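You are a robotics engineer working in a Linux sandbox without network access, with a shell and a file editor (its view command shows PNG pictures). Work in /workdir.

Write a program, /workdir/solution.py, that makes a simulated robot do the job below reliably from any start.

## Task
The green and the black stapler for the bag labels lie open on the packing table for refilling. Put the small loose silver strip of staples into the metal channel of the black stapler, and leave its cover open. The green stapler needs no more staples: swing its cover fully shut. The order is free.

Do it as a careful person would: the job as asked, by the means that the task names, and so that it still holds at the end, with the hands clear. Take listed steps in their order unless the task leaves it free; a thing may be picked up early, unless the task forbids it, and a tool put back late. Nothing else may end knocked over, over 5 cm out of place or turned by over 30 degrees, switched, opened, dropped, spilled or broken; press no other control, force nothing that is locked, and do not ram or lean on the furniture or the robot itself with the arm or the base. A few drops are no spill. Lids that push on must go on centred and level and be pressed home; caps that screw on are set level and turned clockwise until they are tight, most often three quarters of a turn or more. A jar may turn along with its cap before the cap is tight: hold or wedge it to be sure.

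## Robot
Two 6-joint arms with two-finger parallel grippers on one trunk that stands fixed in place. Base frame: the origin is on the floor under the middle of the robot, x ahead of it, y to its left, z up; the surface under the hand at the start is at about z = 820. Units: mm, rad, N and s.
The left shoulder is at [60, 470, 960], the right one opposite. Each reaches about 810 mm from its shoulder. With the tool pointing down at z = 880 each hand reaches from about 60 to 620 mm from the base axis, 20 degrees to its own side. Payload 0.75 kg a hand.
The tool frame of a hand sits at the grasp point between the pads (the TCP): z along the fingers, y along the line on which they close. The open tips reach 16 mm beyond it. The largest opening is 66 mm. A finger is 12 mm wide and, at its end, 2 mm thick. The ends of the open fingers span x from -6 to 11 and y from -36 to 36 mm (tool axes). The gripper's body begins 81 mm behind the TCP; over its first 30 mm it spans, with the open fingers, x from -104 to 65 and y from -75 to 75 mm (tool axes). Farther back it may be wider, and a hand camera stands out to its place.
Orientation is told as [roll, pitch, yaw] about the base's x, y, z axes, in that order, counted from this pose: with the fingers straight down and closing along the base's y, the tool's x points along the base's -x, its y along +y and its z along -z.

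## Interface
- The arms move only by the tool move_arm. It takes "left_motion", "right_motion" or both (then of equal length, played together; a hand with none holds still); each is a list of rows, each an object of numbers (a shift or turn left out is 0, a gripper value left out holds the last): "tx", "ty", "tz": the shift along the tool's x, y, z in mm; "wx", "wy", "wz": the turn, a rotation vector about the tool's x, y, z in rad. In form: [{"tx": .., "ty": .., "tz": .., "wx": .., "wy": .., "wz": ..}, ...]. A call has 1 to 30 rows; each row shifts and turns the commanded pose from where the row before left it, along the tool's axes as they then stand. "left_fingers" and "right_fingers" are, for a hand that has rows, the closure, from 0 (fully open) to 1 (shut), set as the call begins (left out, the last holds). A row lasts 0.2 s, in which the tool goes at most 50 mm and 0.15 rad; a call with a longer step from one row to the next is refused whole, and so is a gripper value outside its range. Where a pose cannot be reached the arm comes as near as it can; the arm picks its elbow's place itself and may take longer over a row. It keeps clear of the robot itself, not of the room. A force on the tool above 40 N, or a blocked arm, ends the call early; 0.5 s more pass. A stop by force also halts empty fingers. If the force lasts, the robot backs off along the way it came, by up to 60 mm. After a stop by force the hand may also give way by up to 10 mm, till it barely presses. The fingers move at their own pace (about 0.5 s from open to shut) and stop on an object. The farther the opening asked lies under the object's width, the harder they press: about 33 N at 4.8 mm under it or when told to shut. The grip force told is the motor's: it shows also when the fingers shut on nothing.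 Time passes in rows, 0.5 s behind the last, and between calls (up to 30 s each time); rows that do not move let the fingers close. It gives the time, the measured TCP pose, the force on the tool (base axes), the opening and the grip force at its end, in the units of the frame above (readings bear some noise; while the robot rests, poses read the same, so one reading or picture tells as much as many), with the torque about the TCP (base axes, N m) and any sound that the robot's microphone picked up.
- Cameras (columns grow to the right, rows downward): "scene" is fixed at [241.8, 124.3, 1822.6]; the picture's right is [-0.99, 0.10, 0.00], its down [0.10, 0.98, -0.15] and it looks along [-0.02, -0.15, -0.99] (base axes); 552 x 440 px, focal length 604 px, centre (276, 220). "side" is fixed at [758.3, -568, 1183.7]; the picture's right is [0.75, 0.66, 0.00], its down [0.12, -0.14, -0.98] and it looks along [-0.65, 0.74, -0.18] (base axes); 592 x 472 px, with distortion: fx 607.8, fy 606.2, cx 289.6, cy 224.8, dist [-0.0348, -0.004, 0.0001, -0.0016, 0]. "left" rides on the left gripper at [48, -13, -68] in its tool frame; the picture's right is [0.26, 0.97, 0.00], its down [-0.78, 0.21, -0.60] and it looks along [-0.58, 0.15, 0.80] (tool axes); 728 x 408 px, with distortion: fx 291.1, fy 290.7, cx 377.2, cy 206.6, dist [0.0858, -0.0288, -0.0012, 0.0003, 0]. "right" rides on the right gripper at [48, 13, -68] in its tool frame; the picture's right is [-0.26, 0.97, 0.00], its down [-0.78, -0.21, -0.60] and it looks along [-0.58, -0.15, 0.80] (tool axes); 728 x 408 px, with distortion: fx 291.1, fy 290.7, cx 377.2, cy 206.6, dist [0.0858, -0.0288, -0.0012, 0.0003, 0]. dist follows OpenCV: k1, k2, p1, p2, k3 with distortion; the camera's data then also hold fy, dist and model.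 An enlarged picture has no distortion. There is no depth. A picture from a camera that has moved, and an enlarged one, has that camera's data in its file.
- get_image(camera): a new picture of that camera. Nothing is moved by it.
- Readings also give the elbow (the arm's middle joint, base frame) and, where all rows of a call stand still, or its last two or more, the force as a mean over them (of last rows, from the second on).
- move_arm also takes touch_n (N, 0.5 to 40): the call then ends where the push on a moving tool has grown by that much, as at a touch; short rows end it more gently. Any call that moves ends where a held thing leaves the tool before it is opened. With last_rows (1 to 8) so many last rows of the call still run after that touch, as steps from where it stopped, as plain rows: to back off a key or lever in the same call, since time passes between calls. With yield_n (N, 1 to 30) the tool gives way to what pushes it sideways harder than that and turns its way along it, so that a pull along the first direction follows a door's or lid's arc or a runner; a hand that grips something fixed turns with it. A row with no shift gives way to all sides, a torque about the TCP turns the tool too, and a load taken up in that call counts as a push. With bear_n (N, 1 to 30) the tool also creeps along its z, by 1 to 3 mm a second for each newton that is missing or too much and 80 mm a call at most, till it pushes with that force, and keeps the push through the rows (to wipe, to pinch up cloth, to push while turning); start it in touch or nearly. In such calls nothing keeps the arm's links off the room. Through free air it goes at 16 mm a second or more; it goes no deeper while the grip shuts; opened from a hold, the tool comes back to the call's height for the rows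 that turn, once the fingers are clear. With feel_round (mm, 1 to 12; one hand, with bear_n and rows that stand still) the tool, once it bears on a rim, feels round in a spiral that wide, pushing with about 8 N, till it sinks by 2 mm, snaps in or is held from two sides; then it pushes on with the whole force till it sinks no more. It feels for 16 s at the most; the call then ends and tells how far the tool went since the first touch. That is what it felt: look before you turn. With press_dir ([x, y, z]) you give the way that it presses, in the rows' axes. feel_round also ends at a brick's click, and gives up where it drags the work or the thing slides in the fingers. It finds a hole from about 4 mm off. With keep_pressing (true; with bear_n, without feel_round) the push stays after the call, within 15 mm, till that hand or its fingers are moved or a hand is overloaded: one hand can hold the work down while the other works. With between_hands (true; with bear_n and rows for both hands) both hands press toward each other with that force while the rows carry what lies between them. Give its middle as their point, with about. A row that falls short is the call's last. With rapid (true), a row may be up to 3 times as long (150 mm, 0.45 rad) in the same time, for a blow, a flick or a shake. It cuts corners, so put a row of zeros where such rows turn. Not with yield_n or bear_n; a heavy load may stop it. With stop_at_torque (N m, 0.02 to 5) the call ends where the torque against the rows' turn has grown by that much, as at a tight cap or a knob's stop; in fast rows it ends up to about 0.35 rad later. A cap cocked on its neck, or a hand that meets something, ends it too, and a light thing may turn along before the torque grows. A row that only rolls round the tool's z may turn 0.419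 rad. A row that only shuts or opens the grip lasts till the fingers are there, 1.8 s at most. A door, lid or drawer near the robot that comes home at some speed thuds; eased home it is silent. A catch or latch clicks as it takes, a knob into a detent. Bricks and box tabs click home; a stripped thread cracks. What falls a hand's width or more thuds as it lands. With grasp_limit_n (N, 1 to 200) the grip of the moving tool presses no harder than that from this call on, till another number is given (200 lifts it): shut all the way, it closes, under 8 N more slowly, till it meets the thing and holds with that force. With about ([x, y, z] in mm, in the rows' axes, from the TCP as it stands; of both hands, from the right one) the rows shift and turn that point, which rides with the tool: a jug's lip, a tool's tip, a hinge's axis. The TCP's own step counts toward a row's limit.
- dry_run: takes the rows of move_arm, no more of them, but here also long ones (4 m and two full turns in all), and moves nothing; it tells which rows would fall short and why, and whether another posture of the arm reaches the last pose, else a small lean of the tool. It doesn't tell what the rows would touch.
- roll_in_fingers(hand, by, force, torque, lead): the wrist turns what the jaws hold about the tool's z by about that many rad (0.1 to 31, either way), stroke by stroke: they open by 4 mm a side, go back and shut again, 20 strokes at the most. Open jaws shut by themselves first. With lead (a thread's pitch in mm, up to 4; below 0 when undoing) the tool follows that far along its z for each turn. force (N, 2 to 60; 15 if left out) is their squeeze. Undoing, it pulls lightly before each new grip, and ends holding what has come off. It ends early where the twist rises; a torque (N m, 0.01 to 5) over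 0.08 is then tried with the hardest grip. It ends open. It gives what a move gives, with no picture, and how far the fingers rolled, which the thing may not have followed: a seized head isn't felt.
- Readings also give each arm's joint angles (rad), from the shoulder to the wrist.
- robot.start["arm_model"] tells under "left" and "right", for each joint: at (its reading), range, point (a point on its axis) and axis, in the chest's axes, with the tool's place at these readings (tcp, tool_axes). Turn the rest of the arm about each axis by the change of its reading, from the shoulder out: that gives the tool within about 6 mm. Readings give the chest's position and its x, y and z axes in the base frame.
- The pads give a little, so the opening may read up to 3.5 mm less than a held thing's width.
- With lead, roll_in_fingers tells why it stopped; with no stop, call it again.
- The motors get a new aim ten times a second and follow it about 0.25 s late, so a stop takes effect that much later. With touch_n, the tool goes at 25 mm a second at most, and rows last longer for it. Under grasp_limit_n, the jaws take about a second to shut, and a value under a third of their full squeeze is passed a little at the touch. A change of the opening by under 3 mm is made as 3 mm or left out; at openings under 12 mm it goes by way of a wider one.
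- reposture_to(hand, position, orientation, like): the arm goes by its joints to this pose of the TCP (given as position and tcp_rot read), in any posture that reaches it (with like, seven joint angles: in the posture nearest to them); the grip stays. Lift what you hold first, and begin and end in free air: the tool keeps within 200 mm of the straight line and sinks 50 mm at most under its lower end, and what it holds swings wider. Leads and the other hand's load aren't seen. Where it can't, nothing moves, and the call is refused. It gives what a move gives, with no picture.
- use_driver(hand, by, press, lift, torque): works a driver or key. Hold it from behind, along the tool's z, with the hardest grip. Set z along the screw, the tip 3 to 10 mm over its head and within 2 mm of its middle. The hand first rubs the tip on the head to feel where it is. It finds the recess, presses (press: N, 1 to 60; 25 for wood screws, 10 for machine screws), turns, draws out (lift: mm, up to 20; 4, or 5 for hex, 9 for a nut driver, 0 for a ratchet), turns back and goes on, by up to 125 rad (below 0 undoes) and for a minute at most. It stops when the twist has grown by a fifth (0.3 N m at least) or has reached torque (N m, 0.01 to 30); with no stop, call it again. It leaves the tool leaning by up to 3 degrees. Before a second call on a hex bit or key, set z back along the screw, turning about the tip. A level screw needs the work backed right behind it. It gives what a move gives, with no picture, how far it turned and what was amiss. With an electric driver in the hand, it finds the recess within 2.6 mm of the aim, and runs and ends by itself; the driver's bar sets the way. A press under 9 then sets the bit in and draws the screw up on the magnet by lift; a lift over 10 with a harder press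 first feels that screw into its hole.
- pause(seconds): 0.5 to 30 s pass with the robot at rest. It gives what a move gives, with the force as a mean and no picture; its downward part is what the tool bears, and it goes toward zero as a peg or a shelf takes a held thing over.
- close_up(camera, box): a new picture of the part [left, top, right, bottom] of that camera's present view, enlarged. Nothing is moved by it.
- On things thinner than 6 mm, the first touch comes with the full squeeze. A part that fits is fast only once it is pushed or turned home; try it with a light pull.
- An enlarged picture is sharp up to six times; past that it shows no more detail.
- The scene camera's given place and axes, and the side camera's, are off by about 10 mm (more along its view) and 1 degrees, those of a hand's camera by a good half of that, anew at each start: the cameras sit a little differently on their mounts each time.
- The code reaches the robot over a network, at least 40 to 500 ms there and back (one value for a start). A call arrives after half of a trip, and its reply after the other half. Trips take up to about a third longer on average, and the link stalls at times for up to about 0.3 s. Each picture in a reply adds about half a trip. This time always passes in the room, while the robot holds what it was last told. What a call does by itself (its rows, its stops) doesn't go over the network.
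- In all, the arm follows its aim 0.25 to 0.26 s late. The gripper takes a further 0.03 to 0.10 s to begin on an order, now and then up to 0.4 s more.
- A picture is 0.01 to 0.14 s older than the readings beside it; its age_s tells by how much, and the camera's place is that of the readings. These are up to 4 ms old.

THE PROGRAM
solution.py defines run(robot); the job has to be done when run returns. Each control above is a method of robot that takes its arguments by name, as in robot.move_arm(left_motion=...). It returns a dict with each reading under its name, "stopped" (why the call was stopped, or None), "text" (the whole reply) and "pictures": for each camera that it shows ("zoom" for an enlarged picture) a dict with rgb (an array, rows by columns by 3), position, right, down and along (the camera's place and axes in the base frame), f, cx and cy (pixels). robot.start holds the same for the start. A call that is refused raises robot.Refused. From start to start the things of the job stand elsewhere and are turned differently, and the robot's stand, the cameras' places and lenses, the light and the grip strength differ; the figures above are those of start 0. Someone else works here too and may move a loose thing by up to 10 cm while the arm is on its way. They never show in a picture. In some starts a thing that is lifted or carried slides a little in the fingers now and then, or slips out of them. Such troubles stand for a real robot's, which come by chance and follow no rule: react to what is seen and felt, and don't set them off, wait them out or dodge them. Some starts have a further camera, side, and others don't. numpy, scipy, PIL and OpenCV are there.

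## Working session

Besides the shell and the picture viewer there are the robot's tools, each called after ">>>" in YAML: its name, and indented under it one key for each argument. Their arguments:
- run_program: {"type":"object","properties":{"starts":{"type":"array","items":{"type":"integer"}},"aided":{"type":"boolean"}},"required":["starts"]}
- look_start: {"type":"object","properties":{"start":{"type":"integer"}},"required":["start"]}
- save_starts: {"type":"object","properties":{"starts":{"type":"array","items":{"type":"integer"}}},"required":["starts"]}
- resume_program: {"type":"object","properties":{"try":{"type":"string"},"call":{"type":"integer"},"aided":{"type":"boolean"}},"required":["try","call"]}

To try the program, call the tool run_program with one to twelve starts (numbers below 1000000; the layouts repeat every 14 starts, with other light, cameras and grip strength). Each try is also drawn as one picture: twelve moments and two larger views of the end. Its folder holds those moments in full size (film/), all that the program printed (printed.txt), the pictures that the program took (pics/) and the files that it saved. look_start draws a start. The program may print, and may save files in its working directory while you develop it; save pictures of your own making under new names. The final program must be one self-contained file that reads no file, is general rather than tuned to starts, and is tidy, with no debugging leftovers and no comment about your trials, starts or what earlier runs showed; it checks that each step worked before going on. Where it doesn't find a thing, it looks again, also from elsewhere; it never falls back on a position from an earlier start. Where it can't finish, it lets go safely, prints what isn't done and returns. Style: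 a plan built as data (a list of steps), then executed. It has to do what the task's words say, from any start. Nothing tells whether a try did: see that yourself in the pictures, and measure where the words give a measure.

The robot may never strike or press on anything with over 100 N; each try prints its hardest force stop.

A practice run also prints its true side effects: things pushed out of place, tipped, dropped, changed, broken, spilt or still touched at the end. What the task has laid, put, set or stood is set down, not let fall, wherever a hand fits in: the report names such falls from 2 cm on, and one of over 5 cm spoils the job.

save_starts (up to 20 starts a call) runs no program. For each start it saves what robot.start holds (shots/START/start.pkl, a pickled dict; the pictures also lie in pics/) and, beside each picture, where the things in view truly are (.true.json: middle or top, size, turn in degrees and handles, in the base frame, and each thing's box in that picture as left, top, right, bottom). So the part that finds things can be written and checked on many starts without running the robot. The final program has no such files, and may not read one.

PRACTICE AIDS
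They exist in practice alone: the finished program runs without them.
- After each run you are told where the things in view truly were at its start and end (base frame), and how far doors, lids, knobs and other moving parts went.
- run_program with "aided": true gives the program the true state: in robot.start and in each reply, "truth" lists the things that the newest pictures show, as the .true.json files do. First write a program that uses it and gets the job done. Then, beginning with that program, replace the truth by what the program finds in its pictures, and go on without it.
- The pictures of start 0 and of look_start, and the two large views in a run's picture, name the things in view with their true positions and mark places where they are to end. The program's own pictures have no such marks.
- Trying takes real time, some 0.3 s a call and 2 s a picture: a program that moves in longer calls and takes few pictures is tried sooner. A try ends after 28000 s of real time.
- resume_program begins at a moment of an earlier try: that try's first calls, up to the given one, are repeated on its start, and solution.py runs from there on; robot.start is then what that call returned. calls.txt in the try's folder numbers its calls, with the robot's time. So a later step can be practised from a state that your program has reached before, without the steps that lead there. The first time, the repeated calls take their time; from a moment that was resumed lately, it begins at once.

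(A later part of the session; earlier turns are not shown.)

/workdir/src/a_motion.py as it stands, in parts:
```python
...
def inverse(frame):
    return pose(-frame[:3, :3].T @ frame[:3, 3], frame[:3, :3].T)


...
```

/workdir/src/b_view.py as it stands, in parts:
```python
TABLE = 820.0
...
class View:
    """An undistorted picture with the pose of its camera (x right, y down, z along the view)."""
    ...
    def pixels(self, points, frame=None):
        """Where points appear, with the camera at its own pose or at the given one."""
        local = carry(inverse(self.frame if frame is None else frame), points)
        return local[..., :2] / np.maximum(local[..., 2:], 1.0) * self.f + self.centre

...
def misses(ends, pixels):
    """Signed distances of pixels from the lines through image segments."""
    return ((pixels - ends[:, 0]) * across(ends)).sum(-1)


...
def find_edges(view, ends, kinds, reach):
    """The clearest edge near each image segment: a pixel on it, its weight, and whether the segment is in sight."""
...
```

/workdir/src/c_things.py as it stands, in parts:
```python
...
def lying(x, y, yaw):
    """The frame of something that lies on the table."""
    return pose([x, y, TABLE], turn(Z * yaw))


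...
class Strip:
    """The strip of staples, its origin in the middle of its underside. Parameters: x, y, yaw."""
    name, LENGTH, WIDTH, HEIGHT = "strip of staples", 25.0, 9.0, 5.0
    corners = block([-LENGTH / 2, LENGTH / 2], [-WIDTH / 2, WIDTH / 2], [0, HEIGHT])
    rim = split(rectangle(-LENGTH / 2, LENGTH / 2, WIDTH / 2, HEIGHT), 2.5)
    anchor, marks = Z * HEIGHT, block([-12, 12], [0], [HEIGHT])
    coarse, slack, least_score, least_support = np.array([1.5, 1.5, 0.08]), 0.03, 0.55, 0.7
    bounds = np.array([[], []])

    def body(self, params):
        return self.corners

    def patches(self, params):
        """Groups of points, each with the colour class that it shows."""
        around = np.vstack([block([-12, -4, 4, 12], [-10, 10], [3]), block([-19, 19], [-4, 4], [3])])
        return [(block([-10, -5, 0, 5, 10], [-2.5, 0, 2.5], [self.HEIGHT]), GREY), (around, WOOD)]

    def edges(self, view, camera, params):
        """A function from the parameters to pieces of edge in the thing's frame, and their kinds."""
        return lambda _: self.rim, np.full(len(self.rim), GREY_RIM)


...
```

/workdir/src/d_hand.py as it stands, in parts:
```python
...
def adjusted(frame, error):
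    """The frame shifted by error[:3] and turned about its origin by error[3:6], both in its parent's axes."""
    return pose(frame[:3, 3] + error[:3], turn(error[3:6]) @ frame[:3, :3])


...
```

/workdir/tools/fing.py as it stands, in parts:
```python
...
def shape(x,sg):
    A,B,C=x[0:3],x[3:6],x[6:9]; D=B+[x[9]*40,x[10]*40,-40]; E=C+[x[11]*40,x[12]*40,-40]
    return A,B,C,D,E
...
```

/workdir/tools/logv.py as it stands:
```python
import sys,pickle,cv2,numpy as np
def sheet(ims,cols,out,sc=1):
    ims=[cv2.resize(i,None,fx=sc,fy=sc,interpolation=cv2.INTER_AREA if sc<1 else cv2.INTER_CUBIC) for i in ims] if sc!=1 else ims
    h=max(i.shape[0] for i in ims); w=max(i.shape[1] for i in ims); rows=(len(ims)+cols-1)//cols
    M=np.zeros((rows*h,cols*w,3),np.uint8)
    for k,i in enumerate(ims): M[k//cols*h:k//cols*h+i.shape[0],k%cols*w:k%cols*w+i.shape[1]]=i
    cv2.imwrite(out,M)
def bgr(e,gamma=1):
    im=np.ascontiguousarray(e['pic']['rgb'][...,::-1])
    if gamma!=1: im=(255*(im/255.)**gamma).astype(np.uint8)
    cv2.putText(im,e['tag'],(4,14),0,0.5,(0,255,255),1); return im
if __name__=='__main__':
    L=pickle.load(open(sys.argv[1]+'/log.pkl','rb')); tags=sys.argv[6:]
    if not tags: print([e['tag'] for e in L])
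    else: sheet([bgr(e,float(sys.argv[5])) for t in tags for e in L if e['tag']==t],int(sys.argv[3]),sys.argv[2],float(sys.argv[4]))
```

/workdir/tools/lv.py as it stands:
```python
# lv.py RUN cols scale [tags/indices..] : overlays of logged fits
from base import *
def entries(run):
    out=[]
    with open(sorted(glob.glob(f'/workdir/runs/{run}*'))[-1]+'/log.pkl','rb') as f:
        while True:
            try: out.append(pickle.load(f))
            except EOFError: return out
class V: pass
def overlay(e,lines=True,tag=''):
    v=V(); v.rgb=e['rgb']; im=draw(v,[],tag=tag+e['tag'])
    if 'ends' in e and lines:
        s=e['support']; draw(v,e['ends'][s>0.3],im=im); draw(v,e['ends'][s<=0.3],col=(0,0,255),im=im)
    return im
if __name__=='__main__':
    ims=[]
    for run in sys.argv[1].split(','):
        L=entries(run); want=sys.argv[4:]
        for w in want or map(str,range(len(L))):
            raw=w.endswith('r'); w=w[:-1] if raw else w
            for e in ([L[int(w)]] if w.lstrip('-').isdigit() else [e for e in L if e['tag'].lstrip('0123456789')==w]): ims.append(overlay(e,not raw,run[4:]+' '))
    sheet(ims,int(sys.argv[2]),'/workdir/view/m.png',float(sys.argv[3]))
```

>>> run_program:
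  starts: [5,4]

```text
start 5: the program ran to its end; ended at 160 s after 150 calls; force stops 2, the hardest at 40 N; side effects: none; picture: runs/018_start5/film.png
truly, at the start (base frame, mm): staple strip middle [366.0, 218.0, 822.0], turned -89.0 degrees; black stapler staple channel top [382.0, 28.0, 848.0], turned -45.0 degrees; green stapler cover middle [300.0, -120.0, 865.0], turned to 125.0 degrees (shut 4.0, open 125.0); black stapler cover middle [295.0, 115.0, 872.0], turned to 125.0 degrees (shut 4.0, open 125.0); black stapler magazine middle [372.0, 38.0, 845.0], turned to 14.0 degrees (shut 14.0, open 0.0); green stapler magazine middle [365.0, -185.0, 843.0], turned to 14.0 degrees (shut 14.0, open 0.0); black stapler middle [369.0, 41.0, 835.0], turned -45.0 degrees; green stapler middle [362.0, -182.0, 835.0], turned -45.0 degrees; paper label middle [482.0, 48.0, 820.0], its own corners [[470.0, 16.0, 820.0], [500.0, 19.0, 820.0], [494.0, 80.0, 820.0], [464.0, 77.0, 820.0]], 100% lying open; sweet bun middle [514.0, 131.0, 839.0]; sweet bun middle [513.0, 188.0, 838.0]; sweet bun middle [571.0, 129.0, 839.0]; open film bag middle [571.0, 157.0, 835.0]; sweet bun middle [571.0, 187.0, 839.0]; paper label middle [532.0, 262.0, 821.0], its own corners [[498.0, 258.0, 821.0], [514.0, 233.0, 820.0], [566.0, 266.0, 820.0], [550.0, 291.0, 821.0]], 100% lying open; paper label middle [493.0, 305.0, 821.0], its own corners [[492.0, 339.0, 821.0], [465.0, 325.0, 821.0], [494.0, 270.0, 820.0], [521.0, 285.0, 820.0]], 100% lying open
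truly, at the end (base frame, mm): staple strip middle [362.0, 276.0, 822.0], turned -92.0 degrees; black stapler staple channel top [382.0, 28.0, 848.0], turned -45.0 degrees; green stapler cover middle [300.0, -120.0, 865.0], turned to 125.0 degrees (shut 4.0, open 125.0); paper label middle [482.0, 322.0, 820.0], its own corners [[475.0, 356.0, 821.0], [451.0, 337.0, 820.0], [489.0, 288.0, 820.0], [513.0, 307.0, 820.0]], 100% lying open; paper label middle [493.0, 305.0, 821.0], its own corners [[492.0, 339.0, 821.0], [465.0, 325.0, 821.0], [494.0, 270.0, 820.0], [521.0, 285.0, 820.0]], 100% lying open; paper label middle [498.0, 326.0, 821.0], its own corners [[502.0, 292.0, 821.0], [527.0, 308.0, 821.0], [494.0, 360.0, 821.0], [469.0, 344.0, 821.0]], 100% lying open; paper label middle [508.0, 296.0, 821.0], its own corners [[475.0, 285.0, 821.0], [496.0, 264.0, 820.0], [541.0, 307.0, 820.0], [520.0, 328.0, 821.0]], 100% lying open; paper label middle [490.0, 350.0, 820.0], its own corners [[457.0, 341.0, 820.0], [476.0, 318.0, 820.0], [523.0, 358.0, 820.0], [504.0, 381.0, 821.0]], 100% lying open; paper label middle [486.0, 368.0, 820.0], its own corners [[452.0, 365.0, 820.0], [467.0, 339.0, 820.0], [520.0, 370.0, 820.0], [505.0, 396.0, 820.0]], 100% lying open; paper label middle [526.0, 278.0, 821.0], its own corners [[493.0, 269.0, 821.0], [512.0, 246.0, 820.0], [559.0, 286.0, 820.0], [540.0, 309.0, 821.0]], 100% lying open; paper label middle [518.0, 332.0, 820.0], its own corners [[518.0, 297.0, 820.0], [545.0, 311.0, 820.0], [518.0, 366.0, 821.0], [491.0, 353.0, 821.0]], 100% lying open; paper label middle [532.0, 262.0, 821.0], its own corners [[498.0, 258.0, 821.0], [514.0, 233.0, 820.0], [566.0, 266.0, 820.0], [550.0, 291.0, 821.0]], 100% lying open; sweet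 bun middle [513.0, 188.0, 838.0]; black stapler cover middle [295.0, 115.0, 872.0], turned to 125.0 degrees (shut 4.0, open 125.0); sweet bun middle [514.0, 131.0, 839.0]; sweet bun middle [571.0, 187.0, 839.0]
truly, parts that move: green stapler cover turns from 4 (shut) to 125 (open) degrees: 125 at the start, 125 to 125 on the way, 125 at the end; black stapler cover turns from 4 (shut) to 125 (open) degrees: 125 at the start, 125 to 125 on the way, 125 at the end; black stapler magazine turns from 14 (shut) to 0 (open) degrees: 14 at the start, 14 to 14 on the way, 14 at the end; green stapler magazine turns from 14 (shut) to 0 (open) degrees: 14 at the start, 14 to 14 on the way, 14 at the end

start 4: the program ran to its end; ended at 174 s after 149 calls; force stops 0; side effects: none; picture: runs/018_start4/film.png
truly, at the start (base frame, mm): staple strip middle [343.0, 351.0, 822.0], turned -25.0 degrees; black stapler staple channel top [382.0, 28.0, 848.0], turned -45.0 degrees; green stapler cover middle [300.0, -120.0, 865.0], turned to 125.0 degrees (shut 4.0, open 125.0); black stapler cover middle [295.0, 115.0, 872.0], turned to 125.0 degrees (shut 4.0, open 125.0); green stapler magazine middle [365.0, -185.0, 843.0], turned to 14.0 degrees (shut 14.0, open 0.0); green stapler middle [362.0, -182.0, 835.0], turned -45.0 degrees; black stapler magazine middle [372.0, 38.0, 845.0], turned to 14.0 degrees (shut 14.0, open 0.0); black stapler middle [369.0, 41.0, 835.0], turned -45.0 degrees; paper label middle [482.0, 48.0, 820.0], its own corners [[470.0, 16.0, 820.0], [500.0, 19.0, 820.0], [494.0, 80.0, 820.0], [464.0, 77.0, 820.0]], 100% lying open; sweet bun middle [514.0, 131.0, 839.0]; sweet bun middle [513.0, 188.0, 838.0];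 sweet bun middle [571.0, 129.0, 839.0]; labelled bun bag middle [588.0, -322.0, 856.0], turned -120.0 degrees; open film bag middle [571.0, 158.0, 835.0]; sweet bun middle [571.0, 187.0, 839.0]; paper label middle [493.0, 305.0, 821.0], its own corners [[492.0, 339.0, 821.0], [465.0, 325.0, 821.0], [494.0, 271.0, 820.0], [521.0, 285.0, 820.0]], 100% lying open
truly, at the end (base frame, mm): staple strip middle [282.0, 408.0, 822.0], turned -19.0 degrees; black stapler staple channel top [382.0, 28.0, 848.0], turned -45.0 degrees; green stapler cover middle [300.0, -120.0, 865.0], turned to 125.0 degrees (shut 4.0, open 125.0); paper label middle [486.0, 368.0, 820.0], its own corners [[452.0, 365.0, 820.0], [467.0, 340.0, 820.0], [520.0, 371.0, 820.0], [505.0, 396.0, 820.0]], 100% lying open; paper label middle [490.0, 350.0, 820.0], its own corners [[457.0, 342.0, 820.0], [476.0, 319.0, 820.0], [523.0, 358.0, 820.0], [504.0, 381.0, 821.0]], 100% lying open; paper label middle [482.0, 322.0, 820.0], its own corners [[475.0, 356.0, 821.0], [451.0, 337.0, 820.0], [489.0, 288.0, 820.0], [513.0, 307.0, 820.0]], 100% lying open; paper label middle [498.0, 326.0, 821.0], its own corners [[502.0, 292.0, 821.0], [527.0, 308.0, 821.0], [494.0, 360.0, 821.0], [469.0, 344.0, 821.0]], 100% lying open; paper label middle [493.0, 305.0, 821.0], its own corners [[492.0, 339.0, 821.0], [465.0, 325.0, 821.0], [494.0, 271.0, 820.0], [521.0, 285.0, 820.0]], 100% lying open; paper label middle [518.0, 332.0, 820.0], its own corners [[518.0, 298.0, 820.0], [545.0, 311.0, 820.0], [518.0, 366.0, 821.0], [491.0, 353.0, 821.0]], 100% lying open; paper label middle [508.0, 296.0, 821.0], its own corners [[475.0, 285.0, 821.0], [496.0, 264.0, 820.0], [541.0, 307.0, 820.0], [520.0, 328.0, 821.0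]], 100% lying open; paper label middle [526.0, 278.0, 821.0], its own corners [[493.0, 270.0, 821.0], [512.0, 247.0, 820.0], [559.0, 286.0, 820.0], [540.0, 309.0, 821.0]], 100% lying open; paper label middle [532.0, 262.0, 821.0], its own corners [[498.0, 258.0, 821.0], [514.0, 233.0, 820.0], [566.0, 266.0, 820.0], [550.0, 291.0, 821.0]], 100% lying open; black stapler cover middle [295.0, 115.0, 872.0], turned to 125.0 degrees (shut 4.0, open 125.0); sweet bun middle [513.0, 188.0, 838.0]; sweet bun middle [553.0, 600.0, 839.0]; sweet bun middle [514.0, 131.0, 839.0]
truly, parts that move: green stapler cover turns from 4 (shut) to 125 (open) degrees: 125 at the start, 125 to 125 on the way, 125 at the end; black stapler cover turns from 4 (shut) to 125 (open) degrees: 125 at the start, 125 to 125 on the way, 125 at the end; green stapler magazine turns from 14 (shut) to 0 (open) degrees: 14 at the start, 14 to 14 on the way, 14 at the end; black stapler magazine turns from 14 (shut) to 0 (open) degrees: 14 at the start, 14 to 14 on the way, 14 at the end
```

```bash
cd /workdir && for r in 018_start5 018_start4; do echo == $r; cat runs/$r/dev.txt | cut -c1-200; done
```

```text
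== 018_start5
  calibrate True [-4.1  5.6 -4.1]
  0s ok 1.00 z1.0 tip=[ 21.2  25.4 169.9] d=[-2.  -7.7 -4.9] e=-4.9 [0.3 2.2 0. ] p=[358. 211.] [90.7]
  spot strip of staples 1.00 
  1s ok 1.00 z3.2 tip=[-0.3  1.7 56.5] d=[ 0.8  1.1 -2.3] e=-4.7 [-3.3  1.2  0.4] p=[362. 204.] [91.4]
  2s FAIL 0.00 z3.4 tip=[-3.  -0.2 26.4] d=[0. 0. 0.] e=-4.7 [-3.3  1.2  0.4] p=[362. 204.] [91.4]
SETBACK the strip of staples isn't where it was
  3s ok 1.00 z1.0 tip=[-58.8  21.1 176.3] d=[-0.6 -7.4 -2.5] e=-2.5 [0.2 2.  0.2] p=[357. 268.] [89.]
  spot strip of staples 1.00 
  4s ok 1.00 z3.2 tip=[-1.8  0.9 55.6] d=[-0.2  1.  -3.8] e=-5.0 [-3.5  1.3  0.3] p=[359. 261.] [89.6]
  5s ok 1.00 z3.4 tip=[-4.3  0.1 27.9] d=[-2.6  0.3  2.3] e=-2.8 [-3.2  1.3  0.5] p=[359. 262.] [89.9]
  6s ok 1.00 z3.7 tip=[-2.   1.2 10.2] d=[-1.6  0.7 -0.1] e=-2.9 [-2.4  1.  -0.9] p=[361. 263.] [88.6]
  7s ok 1.00 z3.8 tip=[-1.6 -0.5  4.2] d=[-0.7  0.3 -0.1] e=-3.0 [-2.1  0.8 -0.2] p=[360. 263.] [89.3]
TOUCH
down 1 t=46.8 p=[363.1 271.2 827. ] F=13 op=20.6 elbow=2.01 lag=[ -1 -38   6  -1  -4   3]  
     [10.4, -7.3, -3.4]
  8s ok 1.00 z3.8 tip=[-1.9 -1.   4.2] d=[-0.   0.2  0. ] e=-3.0 [-2.1  0.8 -0. ] p=[360. 263.] [89.4]
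down 2 t=48.5 p=[362.9 271.4 826.9] F=15 op=20.6 elbow=2.02 lag=[ -1 -34   3  -2  -3   5]  
     [11.7, -8.7, -3.1]
  9s ok 1.00 z3.8 tip=[-1.7 -0.8  4.1] d=[ 0.  0. -0.] e=-3.0 [-2.   0.8 -0. ] p=[360. 263.] [89.4]
down 3 t=50.2 p=[363.1 271.4 826.6] F=14 op=20.6 elbow=2.02 lag=[ -1 -32   3  -1  -3   2]  
     [10.8, -8.3, -2.5]
  10s ok 1.00 z3.8 tip=[-1.7 -0.8  3.8] d=[-0.2 -0.1  0.1] e=-3.0 [-2.   0.8 -0. ] p=[360. 263.] [89.5]
down 4 t=51.9 p=[363.5 271.2 826.5] F=10 op=20.6 elbow=2.02 lag=[  1 -30   3  -4  -2   7]  
     [8.2, -6.1, -1.0]
  11s ok 1.00 z3.8 tip=[-1.9 -1.2  3.7] d=[-0.1  0.4 -0.1] e=-3.0 [-1.9  0.8  0.2] p=[360. 263.] [89.6]
down 5 t=53.6 p=[363.7 271.2 826.4] F=9 op=20.6 elbow=2.02 lag=[  1 -27   4  -3  -3   6]  
     [6.9, -5.2, -0.3]
  12s ok 1.00 z3.8 tip=[-2.1 -1.4  3.7] d=[-0.  0. -0.] e=-3.1 [-1.9  0.7  0.2] p=[360. 263.] [89.6]
down 6 t=55.3 p=[363.6 271.3 826.4] F=6 op=20.6 elbow=2.02 lag=[  1 -25   4  -3  -6   6]  
     [4.5, -4.2, -1.9]
  13s ok 1.00 z3.8 tip=[-1.9 -1.3  3.6] d=[-0.1 -0.1  0. ] e=-3.0 [-1.9  0.7  0.2] p=[360. 263.] [89.6]
down 7 t=57.0 p=[363.9 271.2 826.4] F=3 op=20.6 elbow=2.02 lag=[  1 -22   4  -3  -7   6]  
     [2.3, -1.4, 0.6]
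  14s ok 1.00 z3.8 tip=[-2.1 -1.5  3.5] d=[ 0.4 -0.3  0. ] e=-3.0 [-1.9  0.8 -0.1] p=[360. 263.] [89.4]
down 8 t=58.7 p=[364.2 270.7 826.1] F=6 op=20.6 elbow=2.02 lag=[  0 -20   4  -3  -6   6]  
     [4.4, -3.7, 0.9]
  15s ok 1.00 z3.8 tip=[-2.4 -1.9  3.5] d=[-0.2 -0.1  0.1] e=-2.9 [-1.9  0.8  0. ] p=[360. 263.] [89.5]
down 9 t=60.4 p=[364.7 270.8 825.9] F=6 op=20.6 elbow=2.02 lag=[  1 -18   4  -3  -4   7]  
     [3.3, -4.6, 1.5]
  16s ok 1.00 z3.7 tip=[-2.4 -2.4  3.3] d=[-0.2  0.2 -0. ] e=-2.9 [-1.9  0.7  0.2] p=[360. 263.] [89.6]
down 10 t=62.1 p=[365.3 270.7 825.7] F=4 op=20.6 elbow=2.02 lag=[  2 -16   4  -4  -4   8]  
     [2.0, -2.3, 2.5]
  17s ok 1.00 z3.7 tip=[-2.6 -2.8  3.1] d=[-0.1  0.1  0.2] e=-2.8 [-1.9  0.7  0.3] p=[360. 264.] [89.7]
down 11 t=63.8 p=[365.5 270.5 825.5] F=3 op=20.6 elbow=2.02 lag=[  2 -14   5  -3  -5   7]  
     [0.1, 0.3, 3.2]
  18s ok 1.00 z3.7 tip=[-2.8 -3.   2.9] d=[0.  0.  0.1] e=-2.7 [-1.9  0.7  0.2] p=[360. 263.] [89.7]
down 12 t=65.5 p=[365.9 269.8 825.3] F=8 op=20.6 elbow=2.02 lag=[  1 -12   5  -4  -3   7]  
     [4.9, -3.4, 4.6]
  19s ok 1.00 z3.7 tip=[-3.3 -3.6  2.6] d=[ 0.1 -0.  -0.1] e=-2.8 [-1.9  0.7  0.1] p=[360. 263.] [89.6]
GRIP 0.5 12
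  20s ok 1.00 z3.4 tip=[ 0.4 -1.1 23.9] d=[ 1.6 -0.5 -1. ] e=-3.8 [-1.9  0.7  1.4] p=[360. 264.] [90.8]
  21s ok 1.00 z3.6 tip=[-0.7 -0.6  8.9] d=[-1.1  0.2  0.6] e=-3.2 [-1.9  0.7  1.3] p=[360. 264.] [90.7]
  22s ok 1.00 z3.7 tip=[-1.3  0.6  1.3] d=[-0.6  0.3  0.4] e=-2.8 [-1.8  0.6  0.9] p=[360. 264.] [90.4]
gripped t=81.5 p=[362.7 272.2 824.2] F=1 op=8.4 elbow=2.02 lag=[ -2 -12  -9   3   2   0]  
   ff 17.9
   hold [0.4 0.  1.4]
    STOP t=83.3 p=[362.8 272.1 838. ] F=4 op=0.0 elbow=2.01 lag=[0 0 0 0 0 0] stopped in row 4 (left hand): the held thing left the tool; the commanded pose is now the measured one stopped in row 4 (l
SETBACK the left arm was stopped in row 4 (left hand): the held thing left the tool
GRIP 1.5 12
  24s ok 1.00 z3.4 tip=[ 0.9  3.8 22.4] d=[ 1.4  2.9 -0.5] e=-3.3 [-1.9  0.8  0.8] p=[362. 262.] [89.9]
  25s ok 1.00 z3.6 tip=[-0.5 -0.1  9.3] d=[-0.9  0.2  0.2] e=-3.0 [-1.9  0.8  2.3] p=[362. 263.] [91.3]
  26s ok 1.00 z3.8 tip=[-1.6 -0.5  2.1] d=[-0.5  0.4  0.3] e=-2.8 [-1.8  0.7  2.6] p=[361. 263.] [91.6]
    STOP t=95.2 p=[367.1 271.4 825.3] F=2 op=0.0 elbow=2.01 lag=[0 0 0 0 0 0] stopped in row 1 (left hand): the force on the tool passed its limit at 40 N (the readings are from after the stop); the c
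SETBACK the left arm was stopped in row 1 (left hand): the force on the tool passed its limit at 40 N (the readings are from after the stop)
GRIP 2.5 12
  27s ok 1.00 z3.4 tip=[ 0.9  3.1 23.1] d=[ 1.5  2.1 -0.5] e=-3.3 [-1.9  0.8  2.6] p=[363. 262.] [92.4]
  28s ok 1.00 z3.6 tip=[-0.4  0.1  8.9] d=[-0.7  0.4  0.2] e=-3.0 [-1.9  0.8  3.3] p=[363. 262.] [93.]
  29s ok 1.00 z3.8 tip=[ 0.2 -0.1  3.2] d=[-0.5  0.1  0.1] e=-2.9 [-1.8  0.8  3.3] p=[363. 262.] [93.]
gripped t=109.7 p=[367.8 273.2 826.2] F=7 op=8.8 elbow=1.99 lag=[ 1 -7 -9  1 -3  0]  stops so far: 1, the hardest at 40 N
   ff 0.0
   hold [-1.  -1.   3.3]
lifted t=111.3 p=[366.5 273.6 836.2] F=11 op=0.0 elbow=1.98 lag=[  0 -33 -15   1   5  -2]  stops so far: 1, the hardest at 40 N
GRIP 1.5 30
  32s ok 1.00 z3.4 tip=[ 1.1  0.6 22.9] d=[ 1.2 -0.5 -0.6] e=-3.6 [-1.9  0.8  3.3] p=[363. 261.] [93.]
  33s ok 1.00 z3.6 tip=[-2.9  0.4  9.5] d=[-0.6  0.2  0.7] e=-2.8 [-1.9  0.8  3.7] p=[362. 261.] [93.4]
  34s ok 1.00 z3.7 tip=[-1.4  0.1  1.8] d=[-0.6  0.1 -0. ] e=-2.9 [-1.8  0.8  3.6] p=[362. 261.] [93.4]
    STOP t=128.4 p=[368.4 271.6 826. ] F=5 op=0.0 elbow=1.99 lag=[0 0 0 0 0 0] stopped in row 1 (left hand): the force on the tool passed its limit at 40 N (the readings are from after the stop); the 
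SETBACK the left arm was stopped in row 1 (left hand): the force on the tool passed its limit at 40 N (the readings are from after the stop)
GRIP 2.5 30
  35s ok 1.00 z3.4 tip=[ 1.7 -0.7 23.7] d=[ 1.4 -0.8 -0.6] e=-3.5 [-1.9  0.7  3.7] p=[362. 260.] [93.8]
  36s ok 1.00 z3.6 tip=[-0.9 -0.2  9.2] d=[-1.   0.2  0.5] e=-3.0 [-1.9  0.7  3.6] p=[362. 260.] [93.8]
  37s ok 1.00 z3.8 tip=[ 0.4 -0.   2.9] d=[-0.3  0.5  0.1] e=-2.9 [-1.9  0.6  3.3] p=[362. 260.] [93.5]
gripped t=139.9 p=[368.2 272.9 825.8] F=7 op=0.0 elbow=1.98 lag=[  1 -12  -9   3   3   1]  stops so far: 2, the hardest at 40 N
   ff 24.8
   hold [-0.7 -0.3  3. ]
lifted t=141.6 p=[365.6 274.5 837.1] F=11 op=0.0 elbow=1.98 lag=[  1 -36 -16   1   1   2]  stops so far: 2, the hardest at 40 N
GRIP 2.5 6
  40s ok 1.00 z3.4 tip=[ 0.2 -0.8 23.9] d=[ 1.3 -0.8 -0.5] e=-3.4 [-2.   0.6  3.2] p=[361. 259.] [93.4]
  41s ok 1.00 z3.7 tip=[-1.1 -0.  10.6] d=[-1.   0.1  0.4] e=-3.0 [-2.   0.7  3. ] p=[362. 259.] [93.2]
  42s ok 1.00 z3.8 tip=[-0.7 -0.2  3. ] d=[-0.4  0.5  0.1] e=-2.9 [-1.9  0.6  2.9] p=[362. 259.] [93.1]
gripped t=154.0 p=[368.3 272.4 825.3] F=6 op=10.8 elbow=1.99 lag=[  0 -12  -1   0  -3   3]  stops so far: 2, the hardest at 40 N
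   ff 0.1
   hold [-0.1 -0.1  2.4]
lifted t=155.6 p=[368.3 272.5 836.7] F=10 op=0.0 elbow=1.98 lag=[  1 -36 -16  -1   8   5]  stops so far: 2, the hardest at 40 N
== 018_start4
  calibrate True [ 0.9 -7.4  8.7]
  0s ok 1.00 z1.0 tip=[-23.8 -21.2 169.2] d=[ 0.2  7.1 -5.1] e=-5.1 [-1.8  0.6 -0.1] p=[339. 337.] [-26.5]
  spot strip of staples 1.00 
  1s FAIL 0.00 z3.0 tip=[ 0.5  0.6 58.5] d=[0. 0. 0.] e=-2.5 [-0.9  0.3 -0. ] p=[341. 340.] [-27.]
SETBACK the strip of staples isn't where it was
  2s ok 1.00 z1.0 tip=[ 31.2 -67.9 176.4] d=[-1.8  9.6 -0.1] e=-0.1 [-2.7  0.5 -0.7] p=[283. 393.] [-26.1]
  spot strip of staples 1.00 
  3s ok 1.00 z3.1 tip=[-0.1 -6.7 55.9] d=[ 0.2 -6.6 -3.2] e=-3.3 [-1.3 -2.1  1.2] p=[287. 400.] [-23.3]
  4s ok 1.00 z3.3 tip=[ 1.8 -1.9 25.4] d=[ 1.1 -1.5  0.5] e=-2.8 [-1.1 -2.1  1.6] p=[286. 401.] [-22.7]
  5s ok 1.00 z3.6 tip=[ 1.4 -1.1 10.8] d=[ 0.9 -0.7  0.4] e=-2.4 [-1.  -1.9  1.5] p=[286. 401.] [-22.8]
  6s ok 1.00 z3.7 tip=[ 0.8 -1.3  3.9] d=[ 0.3 -0.2  0.3] e=-2.1 [-0.9 -1.7  1.2] p=[286. 401.] [-23.1]
TOUCH
down 1 t=39.4 p=[284.9 405.8 824.9] F=8 op=20.5 elbow=2.46 lag=[-6 -3  4  4 -7 -8]  
     [2.6, -1.7, 7.5]
  7s ok 1.00 z3.7 tip=[ 0.5 -1.1  2.8] d=[ 0.1 -0.1 -0.1] e=-2.2 [-0.9 -1.6  1.1] p=[286. 401.] [-23.1]
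down 2 t=41.4 p=[284.6 405.8 824.4] F=8 op=20.5 elbow=2.47 lag=[-6  0  3  4 -9 -8]  
     [3.0, -1.1, 7.3]
  8s ok 1.00 z3.7 tip=[ 0.4 -1.1  2.1] d=[-0.  -0.   0.1] e=-2.1 [-0.9 -1.6  1.1] p=[286. 401.] [-23.2]
down 3 t=43.5 p=[284.7 406.1 823.3] F=9 op=20.5 elbow=2.47 lag=[-5 -1  3  4 -8 -7]  
     [2.8, -0.9, 8.1]
  9s ok 1.00 z3.7 tip=[ 0.2 -1.2  1.1] d=[ 0.  -0.2  0. ] e=-2.1 [-0.9 -1.5  1. ] p=[286. 401.] [-23.2]
down 4 t=45.5 p=[284.4 405.9 822.3] F=7 op=20.5 elbow=2.47 lag=[-6  0  2  4 -8 -8]  
     [2.4, -0.5, 6.9]
  10s ok 1.00 z3.7 tip=[ 0.1 -1.3  0.1] d=[0.1 0.1 0.1] e=-2.0 [-0.9 -1.5  1. ] p=[286. 401.] [-23.2]
down 5 t=47.6 p=[284.2 405.8 821.6] F=7 op=20.5 elbow=2.47 lag=[-6  1  2  4 -9 -9]  
     [2.4, -0.2, 6.1]
  11s ok 1.00 z3.7 tip=[-0.1 -1.3 -0.5] d=[ 0.1 -0.  -0. ] e=-2.0 [-0.9 -1.5  0.9] p=[286. 401.] [-23.2]
down 6 t=49.6 p=[284.  406.2 820.5] F=13 op=20.5 elbow=2.47 lag=[-5  2  1  4 -9 -6]  
     [-1.0, -1.5, 12.6]
  12s ok 1.00 z3.6 tip=[-0.2 -1.3 -1.5] d=[-0.2 -0.1  0. ] e=-2.0 [-0.9 -1.5  0.9] p=[286. 401.] [-23.3]
down 7 t=51.7 p=[284.1 406.3 820.5] F=14 op=20.5 elbow=2.47 lag=[ -5   5   2   4 -13  -5]  
     [-2.0, -0.7, 13.4]
  13s ok 1.00 z3.6 tip=[-0.2 -1.3 -1.5] d=[-0.1 -0.1  0.1] e=-1.9 [-0.9 -1.5  0.9] p=[286. 401.] [-23.3]
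down 8 t=53.7 p=[284.1 406.3 820.4] F=19 op=20.4 elbow=2.47 lag=[ -5   8   3   4 -17  -5]  
     [0.7, -0.2, 18.8]
  14s ok 1.00 z3.6 tip=[-0.2 -1.4 -1.5] d=[ 0.  -0.   0.1] e=-1.9 [-0.9 -1.5  0.9] p=[286. 401.] [-23.3]
down 9 t=55.8 p=[284.2 406.3 820.4] F=24 op=20.4 elbow=2.47 lag=[ -5  12   3   5 -19  -6]  
     [0.8, 1.0, 23.9]
  15s ok 1.00 z3.6 tip=[-0.2 -1.4 -1.5] d=[ 0.1 -0.1 -0.1] e=-1.9 [-0.8 -1.5  0.9] p=[286. 401.] [-23.3]
down 10 t=57.9 p=[284.2 406.4 820.3] F=29 op=20.3 elbow=2.47 lag=[ -6  15   4   7 -23  -8]  
     [-1.9, 0.6, 28.5]
  16s ok 1.00 z3.6 tip=[-0.2 -1.4 -1.5] d=[-0.  -0.1  0. ] e=-1.9 [-0.8 -1.5  0.9] p=[286. 401.] [-23.3]
    ! t=59.9 p=[284.4 406.3 820.3] F=34 op=20.3 elbow=2.47 lag=[ -6  20   4   6 -25  -7]  
down 11 t=59.9 p=[284.4 406.3 820.3] F=34 op=20.3 elbow=2.47 lag=[ -6  20   4   6 -25  -7]  
     [-3.8, 1.8, 34.2]
  17s ok 1.00 z3.6 tip=[-0.2 -1.4 -1.6] d=[-0.2  0.   0.2] e=-1.7 [-0.8 -1.5  0.9] p=[286. 401.] [-23.3]
    ! t=62.0 p=[284.4 406.4 820.2] F=39 op=20.3 elbow=2.48 lag=[ -5  23   5   6 -29  -7]  
down 12 t=62.0 p=[284.4 406.4 820.2] F=39 op=20.3 elbow=2.48 lag=[ -5  23   5   6 -29  -7]  
     [-5.6, 1.9, 39.0]
  18s ok 1.00 z3.6 tip=[-0.2 -1.4 -1.5] d=[ 0.  -0.1  0.1] e=-1.6 [-0.8 -1.5  0.9] p=[286. 401.] [-23.3]
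GRIP 0.5 12
  19s ok 1.00 z3.3 tip=[ 0.2  0.8 22. ] d=[-0.6  0.9 -1. ] e=-2.6 [-0.9 -1.6  0.8] p=[286. 401.] [-23.5]
  20s ok 1.00 z3.5 tip=[-0.2  0.4  7.5] d=[ 0.5 -0.2  0.1] e=-2.4 [-0.9 -1.6  0.8] p=[286. 401.] [-23.6]
  21s ok 1.00 z3.7 tip=[-0.5 -0.2  1.1] d=[ 0.4 -0.4  0.1] e=-2.3 [-0.9 -1.5  0.6] p=[286. 401.] [-23.7]
gripped t=78.5 p=[284.9 406.9 823.3] F=5 op=9.2 elbow=2.48 lag=[  0 -16  -3   0   0  -4]  
   ff 0.6
   hold [ 0.3 -0.2  1. ]
lifted t=80.3 p=[285.2 406.8 836.2] F=12 op=8.3 elbow=2.46 lag=[  0 -20 -14   0   3  -4]  
GRIP 1.5 12
  24s ok 1.00 z3.4 tip=[-1.7  1.5 24.9] d=[-0.4  1.9 -0.6] e=-2.9 [-0.9 -1.6  0.6] p=[286. 400.] [-23.]
  25s ok 1.00 z3.5 tip=[ 0.2 -0.8  8.5] d=[ 0.5 -0.7  0.5] e=-2.3 [-0.9 -1.6  0.5] p=[286. 400.] [-22.9]
  26s ok 1.00 z3.7 tip=[ 0.5 -0.3  1. ] d=[ 0.1 -0.2  0.1] e=-2.3 [-0.8 -1.6  0.5] p=[286. 400.] [-22.8]
gripped t=96.2 p=[284.6 406.  823.4] F=5 op=9.0 elbow=2.48 lag=[  1 -15  -5  -2   0   2]  
   ff 11.9
   hold [ 0.6 -0.2  1.1]
lifted t=98.0 p=[285.  406.1 836.2] F=11 op=8.3 elbow=2.46 lag=[  2 -20 -14  -2   4   2]  
GRIP 2.5 12
  29s ok 0.96 z3.3 tip=[-0.4  1.7 25.1] d=[-0.3  1.6 -0.5] e=-2.7 [-0.9 -1.7  0.5] p=[286. 398.] [-22.1]
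  30s ok 1.00 z3.6 tip=[0.5 0.2 9.8] d=[ 0.6 -0.6  0.2] e=-2.5 [-0.9 -1.7  0.3] p=[286. 398.] [-22.1]
  31s ok 1.00 z3.7 tip=[-0.3 -0.3  2.4] d=[ 0.4 -0.2  0.4] e=-2.1 [-0.9 -1.6  0.1] p=[286. 398.] [-22.2]
gripped t=114.4 p=[282.8 405.8 824.5] F=1 op=8.3 elbow=2.48 lag=[ 2 -3 -3 -2 -3  3]  
   ff 18.0
   hold [-0.3 -0.2  2.4]
    STOP t=116.5 p=[282.9 405.8 836.2] F=5 op=0.0 elbow=2.47 lag=[0 0 0 0 0 0] stopped in row 4 (left hand): the held thing left the tool; the commanded pose is now the measured one stopped in row 4 (
SETBACK the left arm was stopped in row 4 (left hand): the held thing left the tool
GRIP 1.5 30
  33s ok 1.00 z3.3 tip=[-0.6  0.2 22.1] d=[-1.  -0.1 -0.8] e=-2.8 [-0.9 -1.7  0.1] p=[287. 398.] [-21.6]
  34s ok 1.00 z3.5 tip=[ 0.5 -0.7  8.3] d=[ 0.6 -0.6  0.5] e=-2.4 [-0.9 -1.6  0.1] p=[287. 398.] [-21.6]
  35s ok 1.00 z3.7 tip=[0.8 0.2 1.3] d=[ 0.4 -0.3  0.1] e=-2.2 [-0.9 -1.6  0.3] p=[287. 398.] [-21.3]
gripped t=128.1 p=[284.  406.7 823.3] F=6 op=8.1 elbow=2.48 lag=[ 1 -3 -4 -2  0  3]  
   ff 29.4
   hold [0.5 0.  1.1]
lifted t=130.1 p=[283.6 407.1 834.2] F=11 op=8.1 elbow=2.46 lag=[  1 -24 -12  -1   6   1]  
GRIP 2.5 30
  38s ok 1.00 z3.3 tip=[-1.3  1.3 25.2] d=[-0.9  1.7 -0.7] e=-2.9 [-0.9 -1.7  0.3] p=[287. 396.] [-20.8]
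  39s ok 1.00 z3.5 tip=[ 0.8 -0.6 10.5] d=[ 0.6 -0.5  0.6] e=-2.3 [-0.9 -1.7  0.2] p=[287. 396.] [-20.8]
  40s ok 1.00 z3.7 tip=[0.2 0.1 1.9] d=[ 0.3 -0.2  0.2] e=-2.2 [-0.8 -1.6  0.2] p=[287. 396.] [-20.7]
gripped t=144.4 p=[284.3 405.9 824.2] F=8 op=8.1 elbow=2.48 lag=[  0 -15  -4  -1   2   4]  
   ff 28.7
   hold [1.  0.3 2.1]
    STOP t=146.3 p=[284.3 406.  835.1] F=5 op=0.0 elbow=2.46 lag=[0 0 0 0 0 0] stopped in row 3 (left hand): the held thing left the tool; the commanded pose is now the measured one stopped in row 3 (
SETBACK the left arm was stopped in row 3 (left hand): the held thing left the tool
GRIP 2.5 6
  42s ok 1.00 z3.3 tip=[-1.8  0.3 23.5] d=[-1.1  1.3 -0.6] e=-2.8 [-0.9 -1.7  0.2] p=[288. 395.] [-19.7]
  43s ok 1.00 z3.5 tip=[ 0.8 -1.3  9.5] d=[ 0.5 -0.7  0.2] e=-2.6 [-0.8 -1.7  0.4] p=[288. 395.] [-19.5]
  44s ok 1.00 z3.7 tip=[ 0.3 -0.5  2.3] d=[ 0.4 -0.5  0.4] e=-2.2 [-0.8 -1.7  0.4] p=[288. 395.] [-19.4]
gripped t=167.8 p=[283.6 405.1 825.1] F=6 op=0.0 elbow=2.48 lag=[ -2 -17  -2   1  -1   0]  
   ff 5.7
   hold [ 0.4 -0.6  2.9]
lifted t=169.5 p=[283.6 405.4 837.7] F=11 op=0.0 elbow=2.46 lag=[ -1 -23 -11   1   3   0]  
```

```bash
cd /workdir && cat tools/base.py | head -40
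cat > tools/sba.py <<'EOF'
# bundle adjustment of the strip views: size of the strip and edge bias
from lv import *
def view_of(e,gamma=1.0):
    v=View.__new__(View); v.f,v.centre,v.rgb=e['f'],e['centre'],e['rgb']; v.free=e['free'].astype(np.float32); v.frame=e['frame']; v.hand=e['hand']
    v.size=np.array(v.rgb.shape[1::-1]); x=v.rgb.astype(np.float32)
    v.soft=cv2.GaussianBlur(x,(0,0),0.7)+8
    return v
if __name__=='__main__':
  for run,idx in (('017_start5',range(7,12)),('017_start5',range(19,24)),('017_start13',range(7,12)),('017_start3',range(9,14)),('017_start7',range(12,17)),('018_start4',range(3,7)),('018_start5',range(4,8))):
    L=entries(run); obs=[]
    for i in idx:
        e=L[i]; v=view_of(e); px,w,seen=find_edges(v,e['ends'],e['kinds'],1.5); obs.append((e,v,px,w*seen))
    x0=np.r_[obs[-1][0]['post'][0],1,1,0]
    def res(x,mode):
        out=[]
        for k,(e,v,px,w) in enumerate(obs):
            d=x[12+6*k:18+6*k]
            cam=inverse(lying(*x[6:9]))@adjusted(e['hand'],x[:6]+d)@e['mount']
            ends=v.pixels(Strip.rim*[x[9],x[10],1],cam)
            out+= [w*(misses(ends,px)-x[11])/0.3, d/np.r_[[.3]*3,[.003]*3]]
        out.append(x[:2]/5); out.append([x[5]/.02]); out.append((x[9:12]-[1,1,0])/mode)
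        return np.concatenate(out)
    s=f'{run:12s}'
    for mode in ([1e-5,1e-5,1e-5],[1e-5,1e-5,9],[1e-5,1,1e-5],[1,1,1e-5],[1,1,9]):
        f=least_squares(res,np.r_[x0,np.zeros(6*len(obs))],args=(np.array(mode),),x_scale='jac'); x=f.x
        h=(adjusted(obs[-1][0]['hand'],x[:6]+x[-6:]))[2,3]-TABLE
        s+=f' | c={f.cost:4.0f} L={25*x[9]:.2f} W={9*x[10]:.2f} b={x[11]:.2f} h={h:.1f} t={np.degrees(x[3:5]).round(1)}'
    print(s)
EOF
cd tools && python3 sba.py
```

```text
import sys,pickle,glob,json
sys.path.insert(0,'/workdir/tools')
from logv import sheet
def load(*names,g=None):
    for n in names: exec(compile(open(f'/workdir/src/{n}.py').read(),f'/workdir/src/{n}.py','exec'),g)
import numpy as np, cv2
np.set_printoptions(precision=2,suppress=True,linewidth=200)
def draw(view,ends,pts=None,w=None,sc=1,gamma=0.7,col=(0,255,0),im=None,tag=None):
    if im is None:
        im=np.ascontiguousarray(view.rgb[...,::-1]); im=(255*(im/255.)**gamma).astype(np.uint8)
        if sc!=1: im=cv2.resize(im,None,fx=sc,fy=sc,interpolation=cv2.INTER_CUBIC)
    P=lambda p: tuple(np.clip(np.round(((p+0.5)*sc-0.5)*16),-1e6,1e6).astype(int).tolist())
    for a,b in ends: cv2.line(im,P(a*0.8+b*0.2),P(a*0.2+b*0.8),col,1,cv2.LINE_AA,4)
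    if pts is not None:
        for p,k in zip(pts,w):
            if k>0: cv2.circle(im,P(p),24,(0,0,255),-1,cv2.LINE_AA,4)
    if tag: cv2.putText(im,tag,(4,14),0,0.5,(0,255,255),1)
    return imTraceback (most recent call last):
  File "/workdir/tools/sba.py", line 12, in <module>
    e=L[i]; v=view_of(e); px,w,seen=find_edges(v,e['ends'],e['kinds'],1.5); obs.append((e,v,px,w*seen))
              ~~~~~~~^^^
  File "/workdir/tools/sba.py", line 4, in view_of
    v=View.__new__(View); v.f,v.centre,v.rgb=e['f'],e['centre'],e['rgb']; v.free=e['free'].astype(np.float32); v.frame=e['frame']; v.hand=e['hand']
      ^^^^
NameError: name 'View' is not defined
```

```bash
cd /workdir/tools && sed -i "s/^from lv import \*/from lv import *\nload('a_motion','b_view','c_things','d_hand','e_job',g=globals())/" sba.py && python3 sba.py
```

```text
017_start5   | c= 294 L=25.00 W=9.00 b=0.00 h=2.2 t=[-0.9  0.3] | c=  62 L=25.00 W=9.00 b=1.42 h=4.5 t=[ 1.  -0.1] | c=  10 L=25.00 W=9.30 b=0.00 h=4.4 t=[ 2.  -0.6] | c=   5 L=25.26 W=9.40 b=0.00 h=5.4 t=[ 2.  -0.5] | c=   5 L=25.19 W=9.35 b=0.11 h=5.2 t=[ 2.  -0.5]
017_start5   | c= 276 L=25.00 W=9.00 b=0.00 h=2.6 t=[-0.9  0.4] | c=  58 L=25.00 W=9.00 b=1.38 h=4.8 t=[ 0.9 -0.1] | c=  10 L=25.00 W=9.29 b=0.00 h=4.7 t=[ 1.9 -0.5] | c=   5 L=25.26 W=9.39 b=0.00 h=5.6 t=[ 1.9 -0.5] | c=   5 L=25.19 W=9.34 b=0.12 h=5.4 t=[ 1.9 -0.5]
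017_start13  | c= 258 L=25.00 W=9.00 b=0.00 h=2.5 t=[2.5 0.6] | c=  49 L=25.00 W=9.00 b=1.38 h=4.5 t=[1.1 1.5] | c=  23 L=25.00 W=9.29 b=0.00 h=4.6 t=[0.3 2.1] | c=  10 L=25.42 W=9.44 b=0.00 h=5.9 t=[0.3 2.1] | c=  10 L=25.33 W=9.38 b=0.16 h=5.7 t=[0.4 2.1]
017_start3   | c= 138 L=25.00 W=9.00 b=0.00 h=3.3 t=[-1.3 -1.7] | c=  21 L=25.00 W=9.00 b=1.23 h=5.2 t=[-0.6 -1. ] | c=  19 L=25.00 W=9.30 b=0.00 h=5.7 t=[ 0.4 -0.5] | c=   5 L=25.51 W=9.48 b=0.00 h=7.4 t=[ 0.3 -0.6] | c=   2 L=25.14 W=9.25 b=0.54 h=6.2 t=[ 0.1 -0.6]
017_start7   | c= 128 L=25.00 W=9.00 b=0.00 h=3.0 t=[-0.8  3.9] | c=  30 L=25.00 W=9.00 b=1.16 h=4.5 t=[-0.6  3.1] | c=  14 L=25.00 W=9.29 b=0.00 h=4.9 t=[-0.5  2.1] | c=  10 L=25.24 W=9.37 b=0.00 h=5.6 t=[-0.6  2.2] | c=   8 L=24.99 W=9.20 b=0.46 h=4.9 t=[-0.6  2.3]
018_start4   | c=  56 L=25.00 W=9.00 b=0.00 h=4.0 t=[-0.9 -1.7] | c=  16 L=25.00 W=9.00 b=1.23 h=5.6 t=[ 0.3 -0.8] | c=   6 L=25.00 W=9.32 b=0.00 h=5.9 t=[1.6 0. ] | c=   4 L=25.38 W=9.45 b=0.00 h=7.1 t=[ 1.6 -0. ] | c=   4 L=25.35 W=9.43 b=0.05 h=7.0 t=[ 1.6 -0. ]
018_start5   | c=  99 L=25.00 W=9.00 b=0.00 h=4.3 t=[-2.   0.9] | c=  16 L=25.00 W=9.00 b=1.51 h=7.0 t=[0.6 0.2] | c=   7 L=25.00 W=9.29 b=0.00 h=6.8 t=[ 1.9 -0.3] | c=   4 L=25.51 W=9.48 b=0.00 h=8.7 t=[ 1.9 -0.2] | c=   4 L=25.29 W=9.34 b=0.33 h=8.0 t=[ 1.8 -0.2]
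```

```bash
cd /workdir && sed -i 's/"strip of staples", 25.0, 9.0, 5.0/"strip of staples", 25.0, 9.3, 5.0/' src/c_things.py && cd tools && python3 lv.py 017_start5 3 0.9 b && cp ../view/m.png ../view/m1.png && python3 lv.py 017_start3 3 0.9 0 1 2
```

```text
(no output)
```

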